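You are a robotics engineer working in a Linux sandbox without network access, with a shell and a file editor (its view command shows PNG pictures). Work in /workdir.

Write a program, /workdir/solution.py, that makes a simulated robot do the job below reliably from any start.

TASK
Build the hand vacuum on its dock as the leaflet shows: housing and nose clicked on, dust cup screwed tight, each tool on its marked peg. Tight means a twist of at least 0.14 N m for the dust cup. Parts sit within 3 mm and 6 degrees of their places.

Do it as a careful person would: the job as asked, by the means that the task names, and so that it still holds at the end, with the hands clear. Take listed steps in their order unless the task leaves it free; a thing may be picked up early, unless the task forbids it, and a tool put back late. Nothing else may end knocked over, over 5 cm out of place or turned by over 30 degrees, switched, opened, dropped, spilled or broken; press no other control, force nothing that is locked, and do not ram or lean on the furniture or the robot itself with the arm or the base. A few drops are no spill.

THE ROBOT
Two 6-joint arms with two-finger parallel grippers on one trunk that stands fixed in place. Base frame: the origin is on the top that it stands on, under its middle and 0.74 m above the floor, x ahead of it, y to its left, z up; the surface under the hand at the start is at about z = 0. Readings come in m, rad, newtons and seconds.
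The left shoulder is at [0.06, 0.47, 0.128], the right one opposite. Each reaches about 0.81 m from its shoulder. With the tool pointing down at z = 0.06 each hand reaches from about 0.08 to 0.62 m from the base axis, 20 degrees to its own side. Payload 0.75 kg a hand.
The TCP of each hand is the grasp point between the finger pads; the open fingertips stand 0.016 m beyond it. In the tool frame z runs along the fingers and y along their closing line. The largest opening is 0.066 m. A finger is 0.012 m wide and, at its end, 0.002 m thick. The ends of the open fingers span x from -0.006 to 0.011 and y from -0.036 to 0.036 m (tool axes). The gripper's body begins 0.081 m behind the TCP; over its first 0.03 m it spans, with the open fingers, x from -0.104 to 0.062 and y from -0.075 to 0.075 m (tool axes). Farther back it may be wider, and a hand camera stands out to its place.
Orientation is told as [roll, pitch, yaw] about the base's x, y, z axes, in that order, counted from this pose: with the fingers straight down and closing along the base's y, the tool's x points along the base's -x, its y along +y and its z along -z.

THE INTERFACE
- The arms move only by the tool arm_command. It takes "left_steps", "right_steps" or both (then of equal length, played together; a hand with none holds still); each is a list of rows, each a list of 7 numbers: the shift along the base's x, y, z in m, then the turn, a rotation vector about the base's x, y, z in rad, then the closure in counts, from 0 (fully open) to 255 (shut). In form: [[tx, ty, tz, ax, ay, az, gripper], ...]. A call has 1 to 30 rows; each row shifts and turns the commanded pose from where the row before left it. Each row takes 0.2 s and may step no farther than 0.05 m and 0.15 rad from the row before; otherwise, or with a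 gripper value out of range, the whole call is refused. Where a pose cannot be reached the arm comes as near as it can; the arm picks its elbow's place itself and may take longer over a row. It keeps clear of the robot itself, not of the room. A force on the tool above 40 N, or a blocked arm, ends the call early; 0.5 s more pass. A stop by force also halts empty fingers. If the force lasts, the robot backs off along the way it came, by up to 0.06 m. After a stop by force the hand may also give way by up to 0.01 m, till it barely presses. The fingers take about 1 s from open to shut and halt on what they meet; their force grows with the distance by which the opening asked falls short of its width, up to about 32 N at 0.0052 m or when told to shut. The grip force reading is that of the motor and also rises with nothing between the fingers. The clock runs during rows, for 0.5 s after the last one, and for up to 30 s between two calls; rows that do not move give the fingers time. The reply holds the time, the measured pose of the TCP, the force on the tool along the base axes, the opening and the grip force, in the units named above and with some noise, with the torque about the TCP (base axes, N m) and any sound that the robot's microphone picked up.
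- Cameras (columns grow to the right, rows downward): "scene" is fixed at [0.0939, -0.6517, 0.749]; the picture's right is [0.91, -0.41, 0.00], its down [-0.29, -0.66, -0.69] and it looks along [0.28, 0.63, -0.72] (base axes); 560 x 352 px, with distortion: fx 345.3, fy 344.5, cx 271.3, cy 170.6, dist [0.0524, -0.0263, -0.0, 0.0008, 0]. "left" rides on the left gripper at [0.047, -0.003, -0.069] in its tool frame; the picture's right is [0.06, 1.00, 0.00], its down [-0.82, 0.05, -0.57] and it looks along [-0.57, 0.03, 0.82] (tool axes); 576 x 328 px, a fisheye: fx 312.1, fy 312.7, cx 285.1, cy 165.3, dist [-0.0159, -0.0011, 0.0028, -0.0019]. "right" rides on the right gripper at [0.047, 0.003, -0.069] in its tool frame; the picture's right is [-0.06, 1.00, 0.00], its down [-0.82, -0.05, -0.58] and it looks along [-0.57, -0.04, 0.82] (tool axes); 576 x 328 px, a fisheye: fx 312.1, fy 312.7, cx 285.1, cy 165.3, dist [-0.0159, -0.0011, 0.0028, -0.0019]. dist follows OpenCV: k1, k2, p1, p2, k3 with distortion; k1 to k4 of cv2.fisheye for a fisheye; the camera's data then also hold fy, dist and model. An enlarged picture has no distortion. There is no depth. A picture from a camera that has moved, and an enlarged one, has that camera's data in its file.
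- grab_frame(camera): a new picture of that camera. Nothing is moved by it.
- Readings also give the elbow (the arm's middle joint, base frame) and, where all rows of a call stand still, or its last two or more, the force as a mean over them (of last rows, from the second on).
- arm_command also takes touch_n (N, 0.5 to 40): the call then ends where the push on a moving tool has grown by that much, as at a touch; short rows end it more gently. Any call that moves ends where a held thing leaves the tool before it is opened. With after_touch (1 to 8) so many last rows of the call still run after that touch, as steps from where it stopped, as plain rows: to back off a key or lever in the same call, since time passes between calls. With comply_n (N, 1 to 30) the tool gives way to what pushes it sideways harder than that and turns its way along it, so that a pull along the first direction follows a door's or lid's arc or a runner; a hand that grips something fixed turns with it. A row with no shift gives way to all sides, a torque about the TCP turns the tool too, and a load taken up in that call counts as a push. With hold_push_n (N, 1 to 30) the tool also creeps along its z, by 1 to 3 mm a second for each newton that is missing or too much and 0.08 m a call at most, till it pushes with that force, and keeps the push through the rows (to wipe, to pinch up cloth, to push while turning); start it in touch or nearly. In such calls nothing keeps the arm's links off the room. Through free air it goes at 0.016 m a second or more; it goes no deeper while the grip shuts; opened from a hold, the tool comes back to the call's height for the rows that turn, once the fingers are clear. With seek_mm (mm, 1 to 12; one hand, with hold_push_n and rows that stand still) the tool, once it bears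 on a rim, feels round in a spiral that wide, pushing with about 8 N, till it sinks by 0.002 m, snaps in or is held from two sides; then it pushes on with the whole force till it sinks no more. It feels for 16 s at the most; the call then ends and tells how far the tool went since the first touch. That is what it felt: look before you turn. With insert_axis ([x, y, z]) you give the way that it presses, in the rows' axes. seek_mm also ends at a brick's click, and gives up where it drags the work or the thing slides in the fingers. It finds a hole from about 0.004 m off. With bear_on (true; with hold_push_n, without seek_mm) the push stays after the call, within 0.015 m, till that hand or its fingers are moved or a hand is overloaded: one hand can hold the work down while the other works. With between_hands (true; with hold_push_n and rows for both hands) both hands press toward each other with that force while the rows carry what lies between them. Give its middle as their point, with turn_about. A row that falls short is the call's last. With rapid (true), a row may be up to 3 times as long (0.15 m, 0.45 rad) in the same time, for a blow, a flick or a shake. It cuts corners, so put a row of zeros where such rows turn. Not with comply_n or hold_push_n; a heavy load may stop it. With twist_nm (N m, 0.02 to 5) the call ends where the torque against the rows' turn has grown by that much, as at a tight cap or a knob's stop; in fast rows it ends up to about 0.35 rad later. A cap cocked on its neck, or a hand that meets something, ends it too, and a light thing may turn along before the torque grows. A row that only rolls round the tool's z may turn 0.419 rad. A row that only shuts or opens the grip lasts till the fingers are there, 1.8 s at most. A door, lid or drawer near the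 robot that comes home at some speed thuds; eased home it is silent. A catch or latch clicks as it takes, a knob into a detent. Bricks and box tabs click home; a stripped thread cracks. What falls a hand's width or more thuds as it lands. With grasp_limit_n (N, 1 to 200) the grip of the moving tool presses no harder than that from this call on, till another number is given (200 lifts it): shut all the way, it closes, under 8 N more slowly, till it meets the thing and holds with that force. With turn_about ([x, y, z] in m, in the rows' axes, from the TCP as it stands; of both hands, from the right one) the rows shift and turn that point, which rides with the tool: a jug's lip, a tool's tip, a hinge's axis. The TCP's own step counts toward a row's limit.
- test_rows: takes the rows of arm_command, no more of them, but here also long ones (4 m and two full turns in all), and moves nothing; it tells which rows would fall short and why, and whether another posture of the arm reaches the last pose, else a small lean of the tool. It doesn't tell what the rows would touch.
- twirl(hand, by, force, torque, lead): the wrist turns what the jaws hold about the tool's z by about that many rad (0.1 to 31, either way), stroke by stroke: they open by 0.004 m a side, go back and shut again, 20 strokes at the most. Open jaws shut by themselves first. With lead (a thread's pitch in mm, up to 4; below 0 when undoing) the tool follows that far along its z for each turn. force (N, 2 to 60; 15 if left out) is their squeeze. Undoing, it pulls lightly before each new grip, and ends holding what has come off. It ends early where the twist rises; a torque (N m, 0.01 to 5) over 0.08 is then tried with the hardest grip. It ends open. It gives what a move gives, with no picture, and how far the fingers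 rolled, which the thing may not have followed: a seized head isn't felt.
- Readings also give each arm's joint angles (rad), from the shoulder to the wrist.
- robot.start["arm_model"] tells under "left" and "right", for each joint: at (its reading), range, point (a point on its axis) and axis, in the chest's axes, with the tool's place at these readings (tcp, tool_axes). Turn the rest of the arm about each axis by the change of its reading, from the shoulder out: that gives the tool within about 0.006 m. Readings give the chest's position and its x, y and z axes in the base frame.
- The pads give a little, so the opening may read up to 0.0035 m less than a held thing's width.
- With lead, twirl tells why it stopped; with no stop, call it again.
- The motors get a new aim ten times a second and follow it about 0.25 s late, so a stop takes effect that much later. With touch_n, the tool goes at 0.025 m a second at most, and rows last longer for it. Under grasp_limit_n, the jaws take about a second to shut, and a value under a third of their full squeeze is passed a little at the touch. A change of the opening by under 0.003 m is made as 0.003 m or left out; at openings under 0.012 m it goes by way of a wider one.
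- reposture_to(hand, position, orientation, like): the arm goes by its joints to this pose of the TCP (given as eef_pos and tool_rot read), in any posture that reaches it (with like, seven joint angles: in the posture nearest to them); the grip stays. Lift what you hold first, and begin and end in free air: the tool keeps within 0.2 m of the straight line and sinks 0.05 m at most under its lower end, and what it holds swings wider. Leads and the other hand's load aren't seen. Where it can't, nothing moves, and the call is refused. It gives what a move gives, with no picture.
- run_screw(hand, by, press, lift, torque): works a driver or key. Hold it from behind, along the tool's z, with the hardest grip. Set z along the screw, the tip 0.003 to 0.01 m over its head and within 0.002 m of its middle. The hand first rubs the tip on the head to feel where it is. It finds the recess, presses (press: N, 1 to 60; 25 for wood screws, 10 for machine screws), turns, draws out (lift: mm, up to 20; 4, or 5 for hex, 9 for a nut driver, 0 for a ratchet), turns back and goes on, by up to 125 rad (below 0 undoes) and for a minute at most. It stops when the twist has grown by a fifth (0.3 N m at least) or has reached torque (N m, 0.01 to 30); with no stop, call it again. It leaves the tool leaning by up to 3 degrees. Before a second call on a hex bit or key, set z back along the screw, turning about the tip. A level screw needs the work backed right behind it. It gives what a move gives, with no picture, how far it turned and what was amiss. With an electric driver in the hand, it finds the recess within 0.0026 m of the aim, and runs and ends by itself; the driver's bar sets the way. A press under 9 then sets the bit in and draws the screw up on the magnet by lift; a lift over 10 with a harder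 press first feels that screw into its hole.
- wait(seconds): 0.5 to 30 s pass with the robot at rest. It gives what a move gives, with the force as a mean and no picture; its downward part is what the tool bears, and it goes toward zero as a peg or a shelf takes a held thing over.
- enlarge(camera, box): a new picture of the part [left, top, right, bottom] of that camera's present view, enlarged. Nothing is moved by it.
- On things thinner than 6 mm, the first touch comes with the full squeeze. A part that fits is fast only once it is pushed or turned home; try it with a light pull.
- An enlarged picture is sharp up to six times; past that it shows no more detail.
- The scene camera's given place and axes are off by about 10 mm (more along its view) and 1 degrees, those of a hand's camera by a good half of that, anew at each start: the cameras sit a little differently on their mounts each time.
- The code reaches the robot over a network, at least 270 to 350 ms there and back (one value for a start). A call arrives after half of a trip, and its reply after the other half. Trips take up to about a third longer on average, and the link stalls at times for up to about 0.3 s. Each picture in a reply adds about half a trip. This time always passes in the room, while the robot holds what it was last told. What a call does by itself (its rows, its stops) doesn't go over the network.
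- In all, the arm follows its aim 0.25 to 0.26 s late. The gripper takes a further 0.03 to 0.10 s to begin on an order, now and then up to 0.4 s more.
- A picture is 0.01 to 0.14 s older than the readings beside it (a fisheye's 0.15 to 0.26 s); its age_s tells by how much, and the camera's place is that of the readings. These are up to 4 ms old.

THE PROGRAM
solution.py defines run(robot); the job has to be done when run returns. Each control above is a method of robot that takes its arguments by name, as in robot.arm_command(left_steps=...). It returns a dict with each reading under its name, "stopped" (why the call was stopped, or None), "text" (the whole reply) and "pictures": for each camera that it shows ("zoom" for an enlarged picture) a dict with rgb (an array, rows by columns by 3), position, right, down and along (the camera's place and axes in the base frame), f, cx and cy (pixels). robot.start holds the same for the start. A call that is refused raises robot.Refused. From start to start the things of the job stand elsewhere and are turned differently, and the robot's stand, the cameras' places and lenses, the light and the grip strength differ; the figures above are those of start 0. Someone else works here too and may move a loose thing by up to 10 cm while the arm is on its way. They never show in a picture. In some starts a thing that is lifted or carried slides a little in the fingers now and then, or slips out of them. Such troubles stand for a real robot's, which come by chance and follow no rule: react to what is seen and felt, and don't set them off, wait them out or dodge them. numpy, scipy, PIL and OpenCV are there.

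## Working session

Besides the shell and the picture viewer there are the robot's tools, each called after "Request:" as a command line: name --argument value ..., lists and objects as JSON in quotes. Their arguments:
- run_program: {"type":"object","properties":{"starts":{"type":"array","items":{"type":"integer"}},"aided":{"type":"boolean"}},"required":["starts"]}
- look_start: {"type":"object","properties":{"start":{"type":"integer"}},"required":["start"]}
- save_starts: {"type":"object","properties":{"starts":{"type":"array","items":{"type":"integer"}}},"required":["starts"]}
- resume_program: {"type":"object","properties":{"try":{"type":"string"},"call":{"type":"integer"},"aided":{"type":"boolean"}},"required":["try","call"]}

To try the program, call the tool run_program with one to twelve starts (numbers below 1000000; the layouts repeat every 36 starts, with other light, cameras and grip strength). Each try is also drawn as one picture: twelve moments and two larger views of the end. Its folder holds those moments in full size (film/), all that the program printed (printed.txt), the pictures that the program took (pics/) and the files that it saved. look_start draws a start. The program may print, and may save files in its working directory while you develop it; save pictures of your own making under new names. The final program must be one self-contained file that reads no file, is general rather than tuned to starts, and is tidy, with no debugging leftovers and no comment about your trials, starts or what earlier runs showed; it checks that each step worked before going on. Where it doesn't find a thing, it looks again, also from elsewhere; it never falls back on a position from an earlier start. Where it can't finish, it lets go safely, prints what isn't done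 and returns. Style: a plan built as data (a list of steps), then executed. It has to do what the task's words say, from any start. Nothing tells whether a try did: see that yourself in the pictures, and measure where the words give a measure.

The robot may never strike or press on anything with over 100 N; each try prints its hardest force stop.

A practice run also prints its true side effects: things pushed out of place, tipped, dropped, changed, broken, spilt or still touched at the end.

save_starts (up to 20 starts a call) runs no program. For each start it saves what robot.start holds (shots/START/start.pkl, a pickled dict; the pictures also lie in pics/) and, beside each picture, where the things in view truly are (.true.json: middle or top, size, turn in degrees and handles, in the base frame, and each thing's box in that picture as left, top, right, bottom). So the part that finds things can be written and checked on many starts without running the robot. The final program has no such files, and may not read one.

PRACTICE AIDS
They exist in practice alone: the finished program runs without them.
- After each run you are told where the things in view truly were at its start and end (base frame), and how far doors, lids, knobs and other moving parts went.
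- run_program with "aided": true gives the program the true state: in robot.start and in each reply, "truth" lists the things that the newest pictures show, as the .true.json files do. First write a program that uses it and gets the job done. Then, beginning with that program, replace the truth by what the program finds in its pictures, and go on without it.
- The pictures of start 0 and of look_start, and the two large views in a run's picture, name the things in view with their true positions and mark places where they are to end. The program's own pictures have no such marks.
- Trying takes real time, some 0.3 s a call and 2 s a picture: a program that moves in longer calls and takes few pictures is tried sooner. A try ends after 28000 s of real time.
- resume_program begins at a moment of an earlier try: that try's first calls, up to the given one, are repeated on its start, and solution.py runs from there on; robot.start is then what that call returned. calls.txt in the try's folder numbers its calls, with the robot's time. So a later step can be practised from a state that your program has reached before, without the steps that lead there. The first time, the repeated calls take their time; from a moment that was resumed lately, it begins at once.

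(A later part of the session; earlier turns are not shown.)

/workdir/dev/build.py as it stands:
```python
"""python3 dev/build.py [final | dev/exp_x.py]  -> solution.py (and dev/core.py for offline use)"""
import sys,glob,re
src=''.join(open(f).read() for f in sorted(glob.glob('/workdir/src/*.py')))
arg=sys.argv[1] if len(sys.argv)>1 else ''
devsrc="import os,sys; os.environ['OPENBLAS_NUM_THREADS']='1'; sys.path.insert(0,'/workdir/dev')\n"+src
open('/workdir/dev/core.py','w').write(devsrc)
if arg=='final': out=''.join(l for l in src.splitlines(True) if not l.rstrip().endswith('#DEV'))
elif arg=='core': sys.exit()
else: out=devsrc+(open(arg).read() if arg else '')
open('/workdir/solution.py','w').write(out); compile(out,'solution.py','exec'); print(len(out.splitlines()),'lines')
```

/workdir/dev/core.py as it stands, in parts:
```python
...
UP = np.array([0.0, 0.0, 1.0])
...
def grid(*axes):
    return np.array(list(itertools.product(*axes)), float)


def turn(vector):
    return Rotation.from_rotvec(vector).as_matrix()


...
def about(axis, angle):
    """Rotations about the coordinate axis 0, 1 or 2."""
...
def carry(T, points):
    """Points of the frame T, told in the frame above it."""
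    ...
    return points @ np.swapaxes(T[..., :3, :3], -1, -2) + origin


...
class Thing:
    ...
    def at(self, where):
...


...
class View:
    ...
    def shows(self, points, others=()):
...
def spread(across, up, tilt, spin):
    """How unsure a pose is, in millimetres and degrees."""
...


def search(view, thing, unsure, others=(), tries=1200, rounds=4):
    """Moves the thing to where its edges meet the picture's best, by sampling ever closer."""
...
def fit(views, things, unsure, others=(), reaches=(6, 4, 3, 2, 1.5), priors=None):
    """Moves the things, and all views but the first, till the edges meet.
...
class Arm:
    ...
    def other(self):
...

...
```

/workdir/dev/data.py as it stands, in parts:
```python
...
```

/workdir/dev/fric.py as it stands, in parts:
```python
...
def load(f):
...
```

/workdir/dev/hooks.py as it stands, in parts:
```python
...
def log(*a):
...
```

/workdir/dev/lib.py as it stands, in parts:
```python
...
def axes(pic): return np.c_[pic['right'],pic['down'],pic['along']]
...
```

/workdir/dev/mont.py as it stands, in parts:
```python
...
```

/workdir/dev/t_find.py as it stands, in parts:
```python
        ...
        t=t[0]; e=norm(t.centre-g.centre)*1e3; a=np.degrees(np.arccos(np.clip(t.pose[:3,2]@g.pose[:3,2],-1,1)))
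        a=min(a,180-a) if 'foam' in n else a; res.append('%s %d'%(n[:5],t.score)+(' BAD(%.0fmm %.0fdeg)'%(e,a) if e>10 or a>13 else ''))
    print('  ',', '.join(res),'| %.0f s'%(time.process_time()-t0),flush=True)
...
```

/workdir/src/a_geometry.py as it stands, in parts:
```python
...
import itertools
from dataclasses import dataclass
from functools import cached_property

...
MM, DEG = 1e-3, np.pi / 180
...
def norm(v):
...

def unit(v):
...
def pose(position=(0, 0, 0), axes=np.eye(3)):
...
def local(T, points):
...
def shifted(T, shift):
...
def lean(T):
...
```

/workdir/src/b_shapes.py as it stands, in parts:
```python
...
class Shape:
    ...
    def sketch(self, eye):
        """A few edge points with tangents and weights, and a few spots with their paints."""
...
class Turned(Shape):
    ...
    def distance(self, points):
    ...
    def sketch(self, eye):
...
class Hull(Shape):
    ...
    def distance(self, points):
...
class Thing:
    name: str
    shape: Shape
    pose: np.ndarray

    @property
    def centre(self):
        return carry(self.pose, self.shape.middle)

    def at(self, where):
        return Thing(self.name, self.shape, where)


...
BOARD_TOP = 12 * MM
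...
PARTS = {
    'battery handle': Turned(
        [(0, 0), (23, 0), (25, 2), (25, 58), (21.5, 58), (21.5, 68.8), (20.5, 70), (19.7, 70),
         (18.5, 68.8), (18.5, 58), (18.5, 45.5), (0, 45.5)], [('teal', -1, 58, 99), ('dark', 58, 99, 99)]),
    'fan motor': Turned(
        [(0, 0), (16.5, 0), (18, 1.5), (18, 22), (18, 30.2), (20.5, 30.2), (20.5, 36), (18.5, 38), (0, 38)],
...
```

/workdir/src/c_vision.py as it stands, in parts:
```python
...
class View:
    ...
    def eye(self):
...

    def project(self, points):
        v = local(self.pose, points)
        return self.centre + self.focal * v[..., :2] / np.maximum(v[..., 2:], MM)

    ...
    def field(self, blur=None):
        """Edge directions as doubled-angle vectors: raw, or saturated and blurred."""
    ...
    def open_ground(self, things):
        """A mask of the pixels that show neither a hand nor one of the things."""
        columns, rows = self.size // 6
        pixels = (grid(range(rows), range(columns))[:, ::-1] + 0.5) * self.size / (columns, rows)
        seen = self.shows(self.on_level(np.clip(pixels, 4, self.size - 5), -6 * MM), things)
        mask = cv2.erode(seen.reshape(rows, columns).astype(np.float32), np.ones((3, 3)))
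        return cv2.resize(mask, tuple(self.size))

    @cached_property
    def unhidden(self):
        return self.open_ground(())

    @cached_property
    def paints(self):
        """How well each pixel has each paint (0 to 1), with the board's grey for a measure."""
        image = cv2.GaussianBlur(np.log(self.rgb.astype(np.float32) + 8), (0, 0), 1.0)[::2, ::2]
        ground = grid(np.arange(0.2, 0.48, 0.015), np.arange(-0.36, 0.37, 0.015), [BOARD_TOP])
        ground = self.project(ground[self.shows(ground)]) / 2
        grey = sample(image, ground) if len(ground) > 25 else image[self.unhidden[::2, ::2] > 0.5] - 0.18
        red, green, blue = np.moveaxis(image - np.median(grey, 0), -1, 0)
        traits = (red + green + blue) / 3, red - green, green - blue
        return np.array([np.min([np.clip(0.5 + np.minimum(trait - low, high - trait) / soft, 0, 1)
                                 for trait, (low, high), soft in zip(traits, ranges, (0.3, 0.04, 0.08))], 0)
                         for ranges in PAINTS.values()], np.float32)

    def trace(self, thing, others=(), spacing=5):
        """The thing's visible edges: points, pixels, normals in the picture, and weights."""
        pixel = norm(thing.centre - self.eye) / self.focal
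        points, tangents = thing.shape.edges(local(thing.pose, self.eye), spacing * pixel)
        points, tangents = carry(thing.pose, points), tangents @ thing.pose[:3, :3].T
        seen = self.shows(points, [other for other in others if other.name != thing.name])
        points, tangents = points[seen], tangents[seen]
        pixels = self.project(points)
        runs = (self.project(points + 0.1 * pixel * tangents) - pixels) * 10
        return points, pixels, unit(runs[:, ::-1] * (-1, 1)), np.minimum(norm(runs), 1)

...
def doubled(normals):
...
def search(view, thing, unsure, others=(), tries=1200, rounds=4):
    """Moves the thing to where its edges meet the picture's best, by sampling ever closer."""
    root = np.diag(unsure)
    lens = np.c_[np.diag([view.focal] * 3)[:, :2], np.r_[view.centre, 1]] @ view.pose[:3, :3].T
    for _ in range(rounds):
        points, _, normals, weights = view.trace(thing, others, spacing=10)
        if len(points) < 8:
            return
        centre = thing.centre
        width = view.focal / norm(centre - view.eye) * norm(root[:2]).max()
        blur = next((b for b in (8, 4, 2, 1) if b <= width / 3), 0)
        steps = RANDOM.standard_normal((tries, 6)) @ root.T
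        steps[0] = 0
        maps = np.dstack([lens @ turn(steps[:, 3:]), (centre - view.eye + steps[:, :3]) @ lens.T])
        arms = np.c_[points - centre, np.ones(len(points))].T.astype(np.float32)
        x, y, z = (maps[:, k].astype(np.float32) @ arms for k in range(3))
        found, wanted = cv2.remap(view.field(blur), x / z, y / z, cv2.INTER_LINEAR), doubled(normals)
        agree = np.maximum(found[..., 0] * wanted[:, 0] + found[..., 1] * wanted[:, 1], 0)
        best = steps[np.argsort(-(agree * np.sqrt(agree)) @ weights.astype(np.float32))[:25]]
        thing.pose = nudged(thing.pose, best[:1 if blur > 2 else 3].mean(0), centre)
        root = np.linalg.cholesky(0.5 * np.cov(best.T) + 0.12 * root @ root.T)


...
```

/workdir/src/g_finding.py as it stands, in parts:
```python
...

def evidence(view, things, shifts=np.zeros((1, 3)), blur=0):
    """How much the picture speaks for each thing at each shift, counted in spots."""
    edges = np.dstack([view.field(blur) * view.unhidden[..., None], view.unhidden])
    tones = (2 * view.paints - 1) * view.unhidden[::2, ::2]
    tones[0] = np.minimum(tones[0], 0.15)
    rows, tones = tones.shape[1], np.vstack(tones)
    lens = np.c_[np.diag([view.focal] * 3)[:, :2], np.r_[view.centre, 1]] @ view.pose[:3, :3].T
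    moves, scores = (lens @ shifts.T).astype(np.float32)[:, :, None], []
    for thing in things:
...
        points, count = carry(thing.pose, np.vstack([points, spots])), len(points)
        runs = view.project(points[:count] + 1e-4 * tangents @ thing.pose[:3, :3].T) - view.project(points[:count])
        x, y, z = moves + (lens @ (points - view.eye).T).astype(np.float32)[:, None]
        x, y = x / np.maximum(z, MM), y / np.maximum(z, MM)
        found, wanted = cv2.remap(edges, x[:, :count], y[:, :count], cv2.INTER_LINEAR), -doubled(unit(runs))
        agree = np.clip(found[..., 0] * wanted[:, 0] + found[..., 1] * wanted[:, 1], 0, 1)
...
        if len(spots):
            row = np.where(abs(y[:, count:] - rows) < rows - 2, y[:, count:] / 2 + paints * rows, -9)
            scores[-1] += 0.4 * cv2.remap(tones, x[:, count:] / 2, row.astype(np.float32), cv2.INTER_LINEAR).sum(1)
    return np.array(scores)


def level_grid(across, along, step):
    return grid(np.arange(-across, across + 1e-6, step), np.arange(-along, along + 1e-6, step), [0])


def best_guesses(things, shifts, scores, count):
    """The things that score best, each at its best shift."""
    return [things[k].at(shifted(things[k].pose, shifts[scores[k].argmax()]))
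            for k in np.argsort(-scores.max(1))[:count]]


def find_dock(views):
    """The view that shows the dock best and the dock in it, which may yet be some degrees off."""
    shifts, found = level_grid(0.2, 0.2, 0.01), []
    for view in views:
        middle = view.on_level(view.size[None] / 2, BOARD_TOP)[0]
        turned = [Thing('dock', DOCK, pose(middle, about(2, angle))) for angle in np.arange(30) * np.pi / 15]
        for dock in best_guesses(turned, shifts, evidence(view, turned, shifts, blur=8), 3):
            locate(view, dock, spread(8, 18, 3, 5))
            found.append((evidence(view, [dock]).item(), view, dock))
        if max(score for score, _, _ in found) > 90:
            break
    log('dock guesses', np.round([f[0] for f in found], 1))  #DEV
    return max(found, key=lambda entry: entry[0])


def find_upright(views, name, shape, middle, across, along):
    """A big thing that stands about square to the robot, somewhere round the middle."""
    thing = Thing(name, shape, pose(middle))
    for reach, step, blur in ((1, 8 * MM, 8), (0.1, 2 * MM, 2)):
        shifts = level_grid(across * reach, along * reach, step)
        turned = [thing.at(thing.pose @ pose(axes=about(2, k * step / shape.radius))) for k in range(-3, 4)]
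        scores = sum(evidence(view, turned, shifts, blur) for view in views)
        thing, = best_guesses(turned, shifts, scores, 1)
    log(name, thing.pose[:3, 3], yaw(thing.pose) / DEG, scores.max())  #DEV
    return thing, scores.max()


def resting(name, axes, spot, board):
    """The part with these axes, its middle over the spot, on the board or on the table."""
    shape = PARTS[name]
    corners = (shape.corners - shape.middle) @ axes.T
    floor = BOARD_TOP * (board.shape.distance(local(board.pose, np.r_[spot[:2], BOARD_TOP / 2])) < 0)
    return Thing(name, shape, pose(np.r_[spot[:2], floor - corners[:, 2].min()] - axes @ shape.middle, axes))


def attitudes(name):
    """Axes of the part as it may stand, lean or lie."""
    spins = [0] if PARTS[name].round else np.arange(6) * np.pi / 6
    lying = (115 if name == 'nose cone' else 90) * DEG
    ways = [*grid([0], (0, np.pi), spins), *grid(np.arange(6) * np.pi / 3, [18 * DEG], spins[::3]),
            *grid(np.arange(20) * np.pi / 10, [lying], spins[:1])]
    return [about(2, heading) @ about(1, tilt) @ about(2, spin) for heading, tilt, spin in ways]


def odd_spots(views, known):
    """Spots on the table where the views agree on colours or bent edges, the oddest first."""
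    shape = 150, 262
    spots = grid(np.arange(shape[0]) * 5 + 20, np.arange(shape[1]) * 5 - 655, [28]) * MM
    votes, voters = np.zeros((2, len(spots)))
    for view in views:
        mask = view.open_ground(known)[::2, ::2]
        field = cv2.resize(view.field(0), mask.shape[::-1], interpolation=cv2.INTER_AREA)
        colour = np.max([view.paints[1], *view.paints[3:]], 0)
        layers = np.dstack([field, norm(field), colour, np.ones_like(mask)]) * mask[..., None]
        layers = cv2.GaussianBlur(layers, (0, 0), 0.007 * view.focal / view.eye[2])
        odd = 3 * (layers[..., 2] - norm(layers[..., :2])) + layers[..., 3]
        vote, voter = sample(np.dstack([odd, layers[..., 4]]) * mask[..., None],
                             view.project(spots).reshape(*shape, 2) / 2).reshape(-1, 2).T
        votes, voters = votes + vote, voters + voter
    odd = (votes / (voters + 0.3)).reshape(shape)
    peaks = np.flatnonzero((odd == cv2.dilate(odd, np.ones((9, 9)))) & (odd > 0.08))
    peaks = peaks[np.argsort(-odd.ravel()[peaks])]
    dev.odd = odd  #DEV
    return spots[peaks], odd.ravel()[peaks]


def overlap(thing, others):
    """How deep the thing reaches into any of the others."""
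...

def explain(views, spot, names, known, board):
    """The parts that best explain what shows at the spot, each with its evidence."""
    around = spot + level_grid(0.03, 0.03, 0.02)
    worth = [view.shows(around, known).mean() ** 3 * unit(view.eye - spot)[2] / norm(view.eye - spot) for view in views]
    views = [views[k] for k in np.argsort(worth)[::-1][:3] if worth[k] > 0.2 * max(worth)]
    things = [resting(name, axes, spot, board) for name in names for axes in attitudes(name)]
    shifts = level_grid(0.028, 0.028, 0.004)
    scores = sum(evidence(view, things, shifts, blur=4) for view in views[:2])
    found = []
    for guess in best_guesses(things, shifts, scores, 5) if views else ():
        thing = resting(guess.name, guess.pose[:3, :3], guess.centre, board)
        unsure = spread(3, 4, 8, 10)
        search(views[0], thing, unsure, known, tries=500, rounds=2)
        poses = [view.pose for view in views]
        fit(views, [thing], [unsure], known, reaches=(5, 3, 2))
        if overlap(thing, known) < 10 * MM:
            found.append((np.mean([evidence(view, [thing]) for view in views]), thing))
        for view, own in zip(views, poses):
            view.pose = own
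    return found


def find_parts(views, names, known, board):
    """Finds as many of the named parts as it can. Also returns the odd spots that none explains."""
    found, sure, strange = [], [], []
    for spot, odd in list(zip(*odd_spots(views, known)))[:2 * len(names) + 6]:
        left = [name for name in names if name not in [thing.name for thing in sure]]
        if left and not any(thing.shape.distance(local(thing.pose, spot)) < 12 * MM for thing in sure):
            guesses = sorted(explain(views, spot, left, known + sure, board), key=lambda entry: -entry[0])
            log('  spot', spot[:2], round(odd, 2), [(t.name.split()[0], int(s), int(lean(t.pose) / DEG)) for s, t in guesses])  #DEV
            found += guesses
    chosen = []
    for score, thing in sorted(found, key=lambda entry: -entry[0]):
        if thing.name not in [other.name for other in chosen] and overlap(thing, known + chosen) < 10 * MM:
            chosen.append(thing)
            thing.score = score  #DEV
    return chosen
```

```bash
cd /workdir && python3 - <<'E'
p='src/g_finding.py'; s=open(p).read()
a=s.index('def explain')
s=s[:a]+'''def explain(views, spot, names, known, board):
    """The parts that may show at the spot, each with its evidence and that as a share of the most."""
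    around = spot + level_grid(0.03, 0.03, 0.02)
    worth = [view.shows(around, known).mean() ** 3 * unit(view.eye - spot)[2] / norm(view.eye - spot) for view in views]
    views = [views[k] for k in np.argsort(worth)[::-1][:3] if worth[k] > 0.2 * max(worth)]
    things = [resting(name, axes, spot, board) for name in names for axes in attitudes(name)]
    shifts, found = level_grid(0.028, 0.028, 0.004), []
    scores = sum(evidence(view, things, shifts, blur=4) for view in views[:2])
    for guess in best_guesses(things, shifts, scores, 6, alike=2) if views else ():
        thing = resting(guess.name, guess.pose[:3, :3], guess.centre, board)
        unsure, poses = spread(3, 4, 8, 10), [view.pose for view in views]
        search(views[0], thing, unsure, known, tries=500, rounds=2)
        fit(views, [thing], [unsure], known, reaches=(5, 3, 2))
        found.append(Guess(thing, np.mean([evidence(view, [thing]) for view in views]),
                           np.mean([certainty(view, thing) for view in views])))
        for view, own in zip(views, poses):
            view.pose = own
    return sorted((guess for guess in found if overlap(guess.thing, known) < 10 * MM), key=lambda guess: -guess.evidence)


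def find_parts(views, names, known, board):
    """Finds as many of the named parts as it can, the plainest to see first."""
    found, guesses, tried = {}, [], []

    def accept(least):
        for guess in sorted(guesses, key=lambda guess: -guess.evidence):
            if guess.thing.name not in found and overlap(guess.thing, [*known, *found.values()]) < 10 * MM:
                if guess.share < least:
                    continue
                found[guess.thing.name] = guess.thing
                guess.thing.score = guess.evidence, guess.share  #DEV

    for least in (0.55, 0.4, 0.25):
        for spot in odd_spots(views, [*known, *found.values()])[:len(names) - len(found) + 3]:
            left, taken = [name for name in names if name not in found], [*known, *found.values()]
            if left and all(norm(spot - other) > 0.012 for other in tried) and all(
                    thing.shape.distance(local(thing.pose, spot)) > 5 * MM for thing in taken):
                tried.append(spot)
                own = explain(views, spot, left, taken, board)
                log('  spot', spot[:2], [(g.thing.name.split()[0], int(g.evidence), round(float(g.share), 2), int(lean(g.thing.pose) / DEG)) for g in own])  #DEV
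                guesses += [guess for guess in own if guess.evidence > 0.7 * own[0].evidence]
                accept(0.55)
        accept(least)
        if len(found) == len(names):
            break
    return list(found.values())
'''
s=s.replace('''    return spots[peaks], odd.ravel()[peaks]''','''    return spots[peaks]''')
a=s.index('def best_guesses'); b=s.index('def find_dock')
s=s[:a]+'''def best_guesses(things, shifts, scores, count, alike=3):
    """The things that score best, each at its best shift. Few of one name point the same way."""
    guesses = []
    for k in np.argsort(-scores.max(1)):
        twins = [other for other in guesses if other.name == things[k].name
                 and other.pose[:3, 2] @ things[k].pose[:3, 2] > 0.8]
        if len(twins) < alike:
            guesses.append(things[k].at(shifted(things[k].pose, shifts[scores[k].argmax()])))
        if len(guesses) == count:
            break
    return guesses


'''+s[b:]
s=s.replace('''def level_grid''','''def certainty(view, thing):
    """The evidence for a part as a share of the most that there could be."""
    _, _, weights, _, paints = thing.shape.sketch(local(thing.pose, view.eye))
    return evidence(view, [thing]).item() / (0.7 * weights.sum() + 0.4 * np.where(paints, 1, 0.15).sum())


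def level_grid''')
s=s.replace('''def evidence(view''','''Guess = namedtuple('Guess', 'thing evidence share')


def evidence(view''').replace("6, alike=2)","5, alike=1)")
open(p,'w').write(s)
p='src/a_geometry.py'; s=open(p).read()
s=s.replace("from dataclasses import dataclass\n","from collections import namedtuple\nfrom dataclasses import dataclass\n")
open(p,'w').write(s)
E
python3 dev/build.py core; cd dev; sed -i "s/'%s %d'%(n\[:5\],t.score)/'%s %d %.2f'%(n[:5],*t.score)/" t_find.py; python3 t_find.py parts | grep -v '^board\|^leaf\|\] \['; python3 t_find.py parts 25 21 | grep spot
```

```text
   batte 47 0.64, fan m 16 0.47, motor 40 0.55, foam  35 0.95, pleat 20 0.75, mesh  15 0.56, dust  46 0.68, nose  29 0.55, slot  26 0.77, dusti 34 0.71, wide  36 0.86 | 15 s
   batte 58 0.68, fan m 25 0.74, motor 45 0.61, foam  35 0.96, pleat 20 0.81, mesh  17 0.57, dust  39 0.62, nose  28 0.54, slot  33 0.81, dusti 13 0.32, wide  37 0.87 | 10 s
   batte 52 0.63, fan m 21 0.57, motor 40 0.52, foam  35 0.95, pleat 19 0.81 BAD(5mm 14deg), mesh  18 0.64, dust  45 0.71, nose  28 0.54, slot  27 0.80, dusti 32 0.69, wide  40 0.83 | 10 s
   batte 56 0.67, fan m 21 0.72 BAD(6mm 20deg), motor 44 0.56, foam  35 0.96, pleat 20 0.73, mesh  18 0.64, dust  51 0.74, nose  34 0.65, slot  28 0.77, dusti 33 0.73, wide  33 0.81 | 7 s
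   batte 48 0.62, fan m 17 0.55, motor 54 0.69, foam  34 0.94, pleat 16 0.70 BAD(5mm 17deg), mesh  17 0.57, dust  50 0.76, nose  29 0.58, slot  33 0.80, dusti 31 0.71, wide  32 0.79 | 7 s
   batte 60 0.75, fan m 23 0.80, motor 56 0.67, foam  34 0.94, pleat 18 0.70, mesh  15 0.52, dust  42 0.63, nose  25 0.49, slot  33 0.78, dusti MISSING, wide  38 0.84 | 9 s
   batte 43 0.64 BAD(7mm 179deg), fan m 10 0.30, motor 43 0.59, foam  35 0.95, pleat 20 0.76, mesh  17 0.56, dust  40 0.67, nose  31 0.60, slot  30 0.85, dusti 8 0.26 BAD(14mm 10deg), wide  36 0.85 | 9 s
   batte 58 0.70, fan m 19 0.70, motor 53 0.64, foam  34 0.94, pleat 17 0.65, mesh  16 0.59 BAD(12mm 14deg), dust  16 0.29 BAD(12mm 7deg), nose  24 0.47, slot  35 0.84, dusti 35 0.76, wide  31 0.80 | 9 s
   batte 64 0.77, fan m 24 0.72, motor 47 0.63, foam  35 0.96, pleat 22 0.78, mesh  18 0.61, dust  49 0.73, nose  28 0.53, slot  34 0.84, dusti 29 0.69, wide  36 0.85 | 8 s
   batte 54 0.67, fan m 15 0.48 BAD(3mm 14deg), motor 49 0.61, foam  35 0.96, pleat 18 0.73, mesh  13 0.50 BAD(1mm 179deg), dust  40 0.60, nose  21 0.39, slot  31 0.79, dusti 25 0.64, wide  37 0.79 | 9 s
   batte 63 0.76, fan m 17 0.53 BAD(5mm 13deg), motor 45 0.61, foam  35 0.96, pleat 21 0.62, mesh  15 0.58 BAD(253mm 20deg), dust  44 0.70, nose  MISSING, slot  28 0.78, dusti 31 0.71, wide  35 0.85 | 8 s
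   batte 50 0.61, fan m 11 0.31, motor 59 0.70, foam  35 0.95, pleat 21 0.78, mesh  19 0.54 BAD(5mm 177deg), dust  30 0.46, nose  31 0.58, slot  23 0.55 BAD(11mm 0deg), dusti 35 0.74, wide  24 0.55 | 16 s
  spot [0.215 0.125] [('battery', 45, 0.66, 178), ('battery', 44, 0.54, 1), ('battery', 15, 0.18, 70), ('battery', 10, 0.14, 64), ('dust', 8, 0.13, 1)]
  spot [ 0.405 -0.41 ] [('dusting', 25, 0.61, 0), ('dusting', 1, 0.06, 168), ('fan', -1, -0.05, 80), ('slot', -2, -0.05, 170), ('fan', -5, -0.16, 90)]
  spot [0.3   0.325] [('motor', 33, 0.44, 94), ('motor', 25, 0.36, 83), ('motor', 22, 0.28, 93), ('motor', 15, 0.18, 31), ('motor', 13, 0.15, 84)]
  spot [0.28 0.28] [('motor', 43, 0.59, 88), ('motor', 30, 0.39, 78), ('motor', 29, 0.41, 83), ('motor', 23, 0.3, 92), ('motor', 14, 0.2, 5)]
  spot [0.43  0.055] [('foam', 35, 0.95, 179), ('foam', 34, 0.95, 0), ('foam', 17, 0.48, 68), ('foam', 16, 0.47, 102), ('foam', 16, 0.43, 109)]
  spot [ 0.48  -0.375] [('wide', 36, 0.84, 0), ('slot', 21, 0.57, 7), ('slot', 16, 0.34, 92), ('wide', 12, 0.26, 90), ('wide', 10, 0.21, 90)]
  spot [0.15 0.26] [('fan', 8, 0.22, 87), ('fan', 5, 0.16, 174), ('mesh', 4, 0.17, 90), ('mesh', 3, 0.1, 14), ('mesh', 2, 0.08, 75)]
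  spot [ 0.2   -0.385] [('dust', 40, 0.67, 90), ('dust', 16, 0.28, 84), ('mesh', 5, 0.17, 85), ('mesh', 4, 0.19, 103), ('mesh', 2, 0.11, 79)]
  spot [0.46 0.31] [('pleated', 20, 0.76, 4), ('fan', 3, 0.14, 163), ('pleated', 3, 0.1, 168), ('mesh', -3, -0.13, 19), ('fan', -4, -0.15, 17)]
  spot [ 0.31  -0.235] [('slot', 30, 0.85, 0), ('slot', 7, 0.26, 170), ('mesh', 3, 0.11, 162), ('fan', -1, -0.03, 12), ('slot', -2, -0.06, 62)]
  spot [ 0.45  -0.285] [('nose', 32, 0.6, 0), ('mesh', 11, 0.48, 23), ('nose', 10, 0.2, 126), ('nose', 7, 0.14, 136), ('nose', 5, 0.11, 171)]
  spot [ 0.245 -0.115] [('mesh', 16, 0.54, 3), ('mesh', 7, 0.21, 80), ('mesh', 3, 0.11, 84), ('fan', 2, 0.09, 171), ('mesh', 2, 0.07, 75)]
  spot [ 0.19  -0.055] [('mesh', 2, 0.08, 84), ('mesh', 0, 0.0, 97), ('mesh', -1, -0.04, 11), ('mesh', -2, -0.05, 91), ('fan', -5, -0.14, 92)]
  spot [ 0.235 -0.395] [('mesh', 5, 0.18, 88), ('mesh', 4, 0.17, 86)]
  spot [0.285 0.335] [('mesh', 6, 0.15, 171), ('mesh', 0, 0.01, 31), ('mesh', -1, -0.04, 100)]
  spot [0.35  0.305] [('motor', 53, 0.64, 90), ('motor', 35, 0.46, 85), ('motor', 34, 0.39, 18), ('motor', 24, 0.33, 99), ('motor', 23, 0.31, 80)]
  spot [0.2   0.135] [('battery', 59, 0.7, 0), ('battery', 44, 0.66, 179), ('dust', 10, 0.14, 1), ('battery', 8, 0.1, 76), ('battery', 2, 0.03, 99)]
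  spot [ 0.435 -0.52 ] [('dusting', 35, 0.76, 179), ('wide', 17, 0.4, 178), ('slot', 10, 0.27, 7), ('mesh', 3, 0.1, 158), ('fan', 1, 0.04, 10)]
  spot [0.41 0.3 ] []
  spot [0.25  0.255] [('fan', 20, 0.69, 7), ('fan', 11, 0.43, 169), ('mesh', 9, 0.24, 174), ('mesh', 9, 0.39, 4), ('nose', -3, -0.07, 22)]
  spot [ 0.16  -0.175] [('mesh', 16, 0.59, 91), ('mesh', 16, 0.6, 89), ('mesh', 8, 0.28, 14), ('mesh', 4, 0.16, 82), ('mesh', 3, 0.13, 103)]
  spot [0.435 0.17 ] [('foam', 34, 0.94, 179), ('foam', 34, 0.94, 1), ('foam', 21, 0.59, 113), ('foam', 21, 0.57, 109), ('foam', 16, 0.51, 82)]
  spot [ 0.2   -0.275] [('dust', 18, 0.32, 101), ('dust', 9, 0.16, 89), ('pleated', -3, -0.13, 73), ('pleated', -8, -0.26, 83), ('pleated', -9, -0.33, 86)]
  spot [ 0.345 -0.305] [('wide', 32, 0.8, 1), ('slot', 11, 0.31, 14), ('wide', 8, 0.18, 157), ('slot', 1, 0.08, 173), ('wide', -3, -0.06, 87)]
  spot [ 0.13 -0.27] [('dust', 31, 0.48, 106), ('dust', 4, 0.1, 82), ('pleated', -1, -0.07, 90), ('pleated', -4, -0.14, 104), ('pleated', -4, -0.15, 105)]
  spot [ 0.435 -0.16 ] [('slot', 35, 0.84, 0), ('slot', 18, 0.42, 178), ('slot', 4, 0.09, 91), ('slot', 2, 0.06, 104), ('slot', 1, 0.05, 72)]
  spot [ 0.31  -0.415] [('nose', 24, 0.46, 3), ('nose', 15, 0.31, 127), ('nose', 14, 0.28, 130), ('nose', 7, 0.14, 167), ('nose', 3, 0.06, 120)]
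  spot [ 0.19 -0.04] [('nose', 10, 0.24, 116), ('nose', 9, 0.21, 120), ('nose', 7, 0.15, 22), ('nose', 6, 0.14, 112), ('nose', 2, 0.05, 157)]
  spot [0.425 0.29 ] [('pleated', 17, 0.65, 3), ('pleated', 6, 0.2, 166), ('pleated', -1, -0.08, 87), ('pleated', -4, -0.15, 95), ('pleated', -5, -0.23, 89)]
  spot [0.45 0.65] [('nose', -1, -0.04, 24), ('nose', -9, -0.2, 107), ('nose', -11, -0.24, 175), ('nose', -12, -0.3, 111), ('nose', -17, -0.35, 108)]
```

```bash
cd /workdir && python3 - <<'E'
p='src/c_vision.py'; s=open(p).read()
s=s.replace('''    def trace(self, thing''','''    @cached_property
    def tones(self):
        """What each pixel says for (1) or against (-1) each paint, one paint under the other."""
        tones = (2 * self.paints - 1) * self.unhidden[::2, ::2]
        tones[0] = np.minimum(tones[0], 0.15)
        return np.vstack(tones)

    def lines(self, blur):
        """The field without the hands, and their mask."""
        if ('lines', blur) not in self.fields:
            self.fields['lines', blur] = np.dstack([self.field(blur), np.ones_like(self.unhidden)]) * self.unhidden[..., None]
        return self.fields['lines', blur]

    def trace(self, thing''')
s=s.replace('''    def project(self, points):''','''    @property
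    def lens(self):
        return np.c_[np.diag([self.focal] * 3)[:, :2], np.r_[self.centre, 1]] @ self.pose[:3, :3].T

    def project(self, points):''')
s=s.replace('''    root = np.diag(unsure)
    lens = np.c_[np.diag([view.focal] * 3)[:, :2], np.r_[view.centre, 1]] @ view.pose[:3, :3].T
''','''    root, lens = np.diag(unsure), view.lens
''')
open(p,'w').write(s)
p='src/g_finding.py'; s=open(p).read()
a=s.index('def evidence'); b=s.index('def certainty')
s=s[:a]+'''def evidence(view, things, shifts=np.zeros((1, 3)), leeway=0.7 * MM):
    """How much the picture speaks for each thing at each shift, counted in spots."""
    pixels = leeway * view.focal / norm(things[0].centre - view.eye)
    lines = view.lines(min((0, 1, 2, 4, 8, 12), key=lambda blur: abs(np.hypot(blur, 1) - pixels)))
    lens, rows, scores = view.lens, view.size[1] // 2, []
    moves = (lens @ shifts.T).astype(np.float32)[:, :, None]
    for thing in things:
        points, tangents, weights, spots, paints = thing.shape.sketch(local(thing.pose, view.eye))
        rays = lens @ (carry(thing.pose, np.vstack([points, spots])) - view.eye).T
        count, runs = len(points), lens @ thing.pose[:3, :3] @ tangents.T
        wanted = -doubled(unit((runs[:2] * rays[2, :count] - rays[:2, :count] * runs[2]).T))
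        x, y, z = moves + rays.astype(np.float32)[:, None]
        x, y = x / np.maximum(z, MM), y / np.maximum(z, MM)
        found = cv2.remap(lines, x[:, :count], y[:, :count], cv2.INTER_LINEAR)
        agree = np.clip(found[..., 0] * wanted[:, 0] + found[..., 1] * wanted[:, 1], 0, 1)
        scores.append((agree - 0.3 * found[..., 2]) @ weights.astype(np.float32))
        if len(spots):
            x, y = x[:, count:] / 2, y[:, count:] / 2
            y = np.where((y > 0) & (y < rows - 1), y + paints.astype(np.float32) * int(rows), -9)
            scores[-1] += 0.4 * cv2.remap(view.tones, x, y, cv2.INTER_LINEAR).sum(1)
    return np.array(scores)


'''+s[b:]
s=s.replace("evidence(view, turned, shifts, blur=8)","evidence(view, turned, shifts, 6 * MM)")
s=s.replace('''    for reach, step, blur in ((1, 8 * MM, 8), (0.1, 2 * MM, 2)):''','''    for reach, step in ((1, 8 * MM), (0.1, 2 * MM)):''').replace("evidence(view, turned, shifts, blur)","evidence(view, turned, shifts, step)")
a=s.index('def resting'); b=s.index('def odd_spots')
s=s[:a]+'''def resting(name, axes, spot, board):
    """The part with these axes and its middle over the spot, let down on the board or the table."""
    shape = PARTS[name]
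    corners = (shape.corners - shape.middle) @ axes.T
    over = board.shape.distance(local(board.pose, (corners + spot) * (1, 1, 0) + UP * BOARD_TOP / 2)) < 0
    middle = np.r_[spot[:2], (BOARD_TOP * over - corners[:, 2]).max()]
    return Thing(name, shape, pose(middle - axes @ shape.middle, axes))


def attitudes(name, leaning):
    """Axes of the part as it may stand, lean or lie."""
    spins = [0] if PARTS[name].round else np.arange(6) * np.pi / 6
    ways = [*grid([0], (0, np.pi), spins), *grid(np.arange(20) * np.pi / 10, [LYING[name] * DEG], spins[:1])]
    if leaning:
        ways += [*grid(np.arange(4) * np.pi / 2, [18 * DEG], spins[::3])]
    return [about(2, heading) @ about(1, tilt) @ about(2, spin) for heading, tilt, spin in ways]


'''+s[b:]
a=s.index('def explain')
s=s[:a]+'''def explain(views, spot, names, known, board):
    """The parts that may show at the spot, each with its evidence and that as a share of the most."""
    around = spot + level_grid(0.03, 0.03, 0.02)
    worth = [view.shows(around, known).mean() ** 3 * unit(view.eye - spot)[2] / norm(view.eye - spot) for view in views]
    views = [views[k] for k in np.argsort(worth)[::-1][:3] if worth[k] > 0.2 * max(worth)]
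    at_edge = np.ptp(board.shape.distance(local(board.pose, around * (1, 1, 0) + UP * MM)) > 0 * 1.0 + 0, axis=None) if 0 else len(set(board.shape.distance(local(board.pose, around * (1, 1, 0) + UP * MM)) > 0)) > 1
    things = [resting(name, axes, spot, board) for name in names for axes in attitudes(name, at_edge)]
    shifts, found = level_grid(0.032, 0.032, 0.004), []
    scores = sum(evidence(view, things, shifts, 3 * MM) for view in views[:2])
    for thing in best_guesses(things, shifts, scores, 8) if views else ():
        for step in (3 * MM, 2 * MM, 1.2 * MM):
            turns = np.vstack([np.zeros(3), np.eye(3), -np.eye(3)])
            turns = turns[[0, 3, 6] if not at_edge else slice(None)] * 1.5 * step / thing.shape.radius
            tries = [resting(thing.name, turn(vector) @ thing.pose[:3, :3], thing.centre, board) for vector in turns]
            nudges = grid(*[np.arange(-2, 3)] * 2, (-1, 0, 1)) * step
            scores = sum(evidence(view, tries, nudges, 0.7 * step) for view in views)
            thing, = best_guesses(tries, nudges, scores, 1)
        if overlap(thing, known) < 10 * MM:
            found.append(Guess(thing, scores.max() / len(views), np.mean([certainty(view, thing) for view in views])))
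    return sorted(found, key=lambda guess: -guess.evidence)


def find_parts(views, names, known, board):
    """Finds as many of the named parts as it can; the plain ones first, then the rest among them."""
    found = []
    for least in (0.45, 0.2):
        left, guesses = [name for name in names if name not in [thing.name for thing in found]], []
        for spot in odd_spots(views, known + found)[:len(left) + 5] if left else ():
            own = explain(views, spot, left, known + found, board)
            log('  spot', spot[:2], [(g.thing.name.split()[0], int(g.evidence), round(float(g.share), 2), int(lean(g.thing.pose) / DEG)) for g in own])  #DEV
            guesses += own
        chosen = []
        for guess in sorted(guesses, key=lambda guess: -guess.evidence):
            if guess.thing.name in left and overlap(guess.thing, known + chosen) < 10 * MM:
                chosen.append(guess.thing)
                left.remove(guess.thing.name)
                found += [guess.thing] * bool(guess.share > least)
                guess.thing.score = guess.evidence, guess.share  #DEV
    return found
'''
s=s.replace("np.ptp(board.shape.distance(local(board.pose, around * (1, 1, 0) + UP * MM)) > 0 * 1.0 + 0, axis=None) if 0 else ","")
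open(p,'w').write(s)
p='src/b_shapes.py'; s=open(p).read()
s+='''LYING = dict(zip(PARTS, (90, 85, 90, 90, 94, 90, 90, 118, 90, 83, 90)))  # degrees from upright
'''
open(p,'w').write(s)
E
python3 dev/build.py core; cd dev; python3 t_find.py parts | grep -v '^board\|^leaf\|\] \['
```

```text
   batte 52 0.69, fan m 20 0.58, motor 41 0.54, foam  34 0.93, pleat 20 0.74, mesh  17 0.66, dust  45 0.65, nose  29 0.55, slot  25 0.76, dusti 30 0.64, wide  36 0.85 | 19 s
   batte 33 0.39 BAD(16mm 92deg), fan m 25 0.73, motor 46 0.62, foam  35 0.96, pleat 20 0.77, mesh  16 0.56, dust  25 0.40, nose  27 0.52, slot  31 0.76, dusti 27 0.61, wide  37 0.86 | 14 s
   batte 57 0.65, fan m 20 0.57, motor 41 0.53, foam  35 0.95, pleat 20 0.81, mesh  19 0.65, dust  45 0.69, nose  30 0.57, slot  26 0.79, dusti 31 0.68, wide  40 0.82 | 11 s
   batte 56 0.67, fan m 22 0.71, motor 44 0.59, foam  34 0.94, pleat 21 0.79, mesh  18 0.62, dust  47 0.68, nose  34 0.65, slot  28 0.76, dusti 33 0.73, wide  32 0.78 | 11 s
   batte 53 0.70, fan m 17 0.52, motor 53 0.68, foam  34 0.93, pleat 19 0.73, mesh  17 0.57, dust  49 0.74, nose  29 0.57, slot  33 0.81, dusti 32 0.73, wide  31 0.76 | 12 s
   batte 56 0.70, fan m 17 0.53, motor 57 0.68, foam  34 0.93, pleat 19 0.70, mesh  14 0.50, dust  41 0.63, nose  26 0.51, slot  32 0.76, dusti 25 0.63, wide  36 0.81 | 9 s
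   batte 54 0.65, fan m 9 0.24, motor 44 0.60, foam  33 0.91, pleat 20 0.73, mesh  16 0.53, dust  39 0.62, nose  31 0.59, slot  29 0.82, dusti 25 0.61, wide  35 0.79 | 12 s
   batte 57 0.70, fan m 20 0.66, motor 53 0.64, foam  34 0.93, pleat 15 0.57, mesh  15 0.56 BAD(11mm 163deg), dust  20 0.35, nose  24 0.46, slot  32 0.80, dusti 32 0.69, wide  30 0.76 | 14 s
   batte 62 0.76, fan m 25 0.68, motor 52 0.69, foam  34 0.92, pleat 21 0.70, mesh  17 0.62, dust  40 0.58, nose  30 0.55, slot  33 0.81, dusti 29 0.70, wide  35 0.78 | 12 s
   batte 52 0.64, fan m 18 0.54, motor 49 0.61, foam  34 0.92, pleat 19 0.76, mesh  12 0.45, dust  39 0.59, nose  24 0.46, slot  30 0.76, dusti 25 0.62, wide  33 0.71 | 10 s
   batte 61 0.74, fan m 19 0.54, motor 46 0.62, foam  34 0.93, pleat 20 0.60, mesh  16 0.54, dust  43 0.69, nose  20 0.39, slot  28 0.74, dusti 31 0.70, wide  33 0.81 | 10 s
   batte 47 0.56, fan m 11 0.29, motor 53 0.64, foam  26 0.71, pleat 20 0.74, mesh  17 0.50 BAD(5mm 179deg), dust  31 0.46, nose  29 0.54, slot  30 0.69, dusti 23 0.49, wide  25 0.58 | 10 s
```

```bash
cd /workdir/dev; python3 - <<'E'
from data import *
import json
for n in PARTS:
    o=[]
    for s in range(36):
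        T={}
        for f in glob.glob(f'/workdir/shots/{s}/pics/*.true.json'):
            d=json.load(open(f)); d=d if isinstance(d,list) else d.get('things',d)
            T.update({t['name']:t for t in d})
        if n in T:
            tl=T[n].get('tilt',0) or 0
            if tl>2 and abs(tl-LYING[n])>2: o.append((s,tl))
    print(n,o)
E
python3 mont.py 4 400 ../tmp/gt_6_battery.jpg ../tmp/gt_6_dust.jpg ../tmp/gt_25_dust.jpg ../tmp/gt_25_mesh.jpg ../tmp/gt_35_mesh.jpg ../tmp/gt_35_fan.jpg ../tmp/gt_29_nose.jpg ../tmp/gt_26_fan.jpg
```

```text
battery handle [(6, 18)]
fan motor [(26, 18)]
motor housing [(10, 81)]
foam filter []
pleated filter []
mesh shroud []
dust cup [(6, 104), (25, 111)]
nose cone [(14, 29), (17, 21), (20, 24), (23, 24), (24, 21), (29, 21), (33, 28)]
slot nozzle []
dusting brush [(3, 90), (7, 90), (8, 90), (9, 90), (11, 90), (12, 90), (15, 90), (25, 180), (32, 180), (35, 90)]
wide nozzle [(2, 100), (7, 100), (19, 100), (22, 100), (27, 100), (28, 100), (31, 100)]
```

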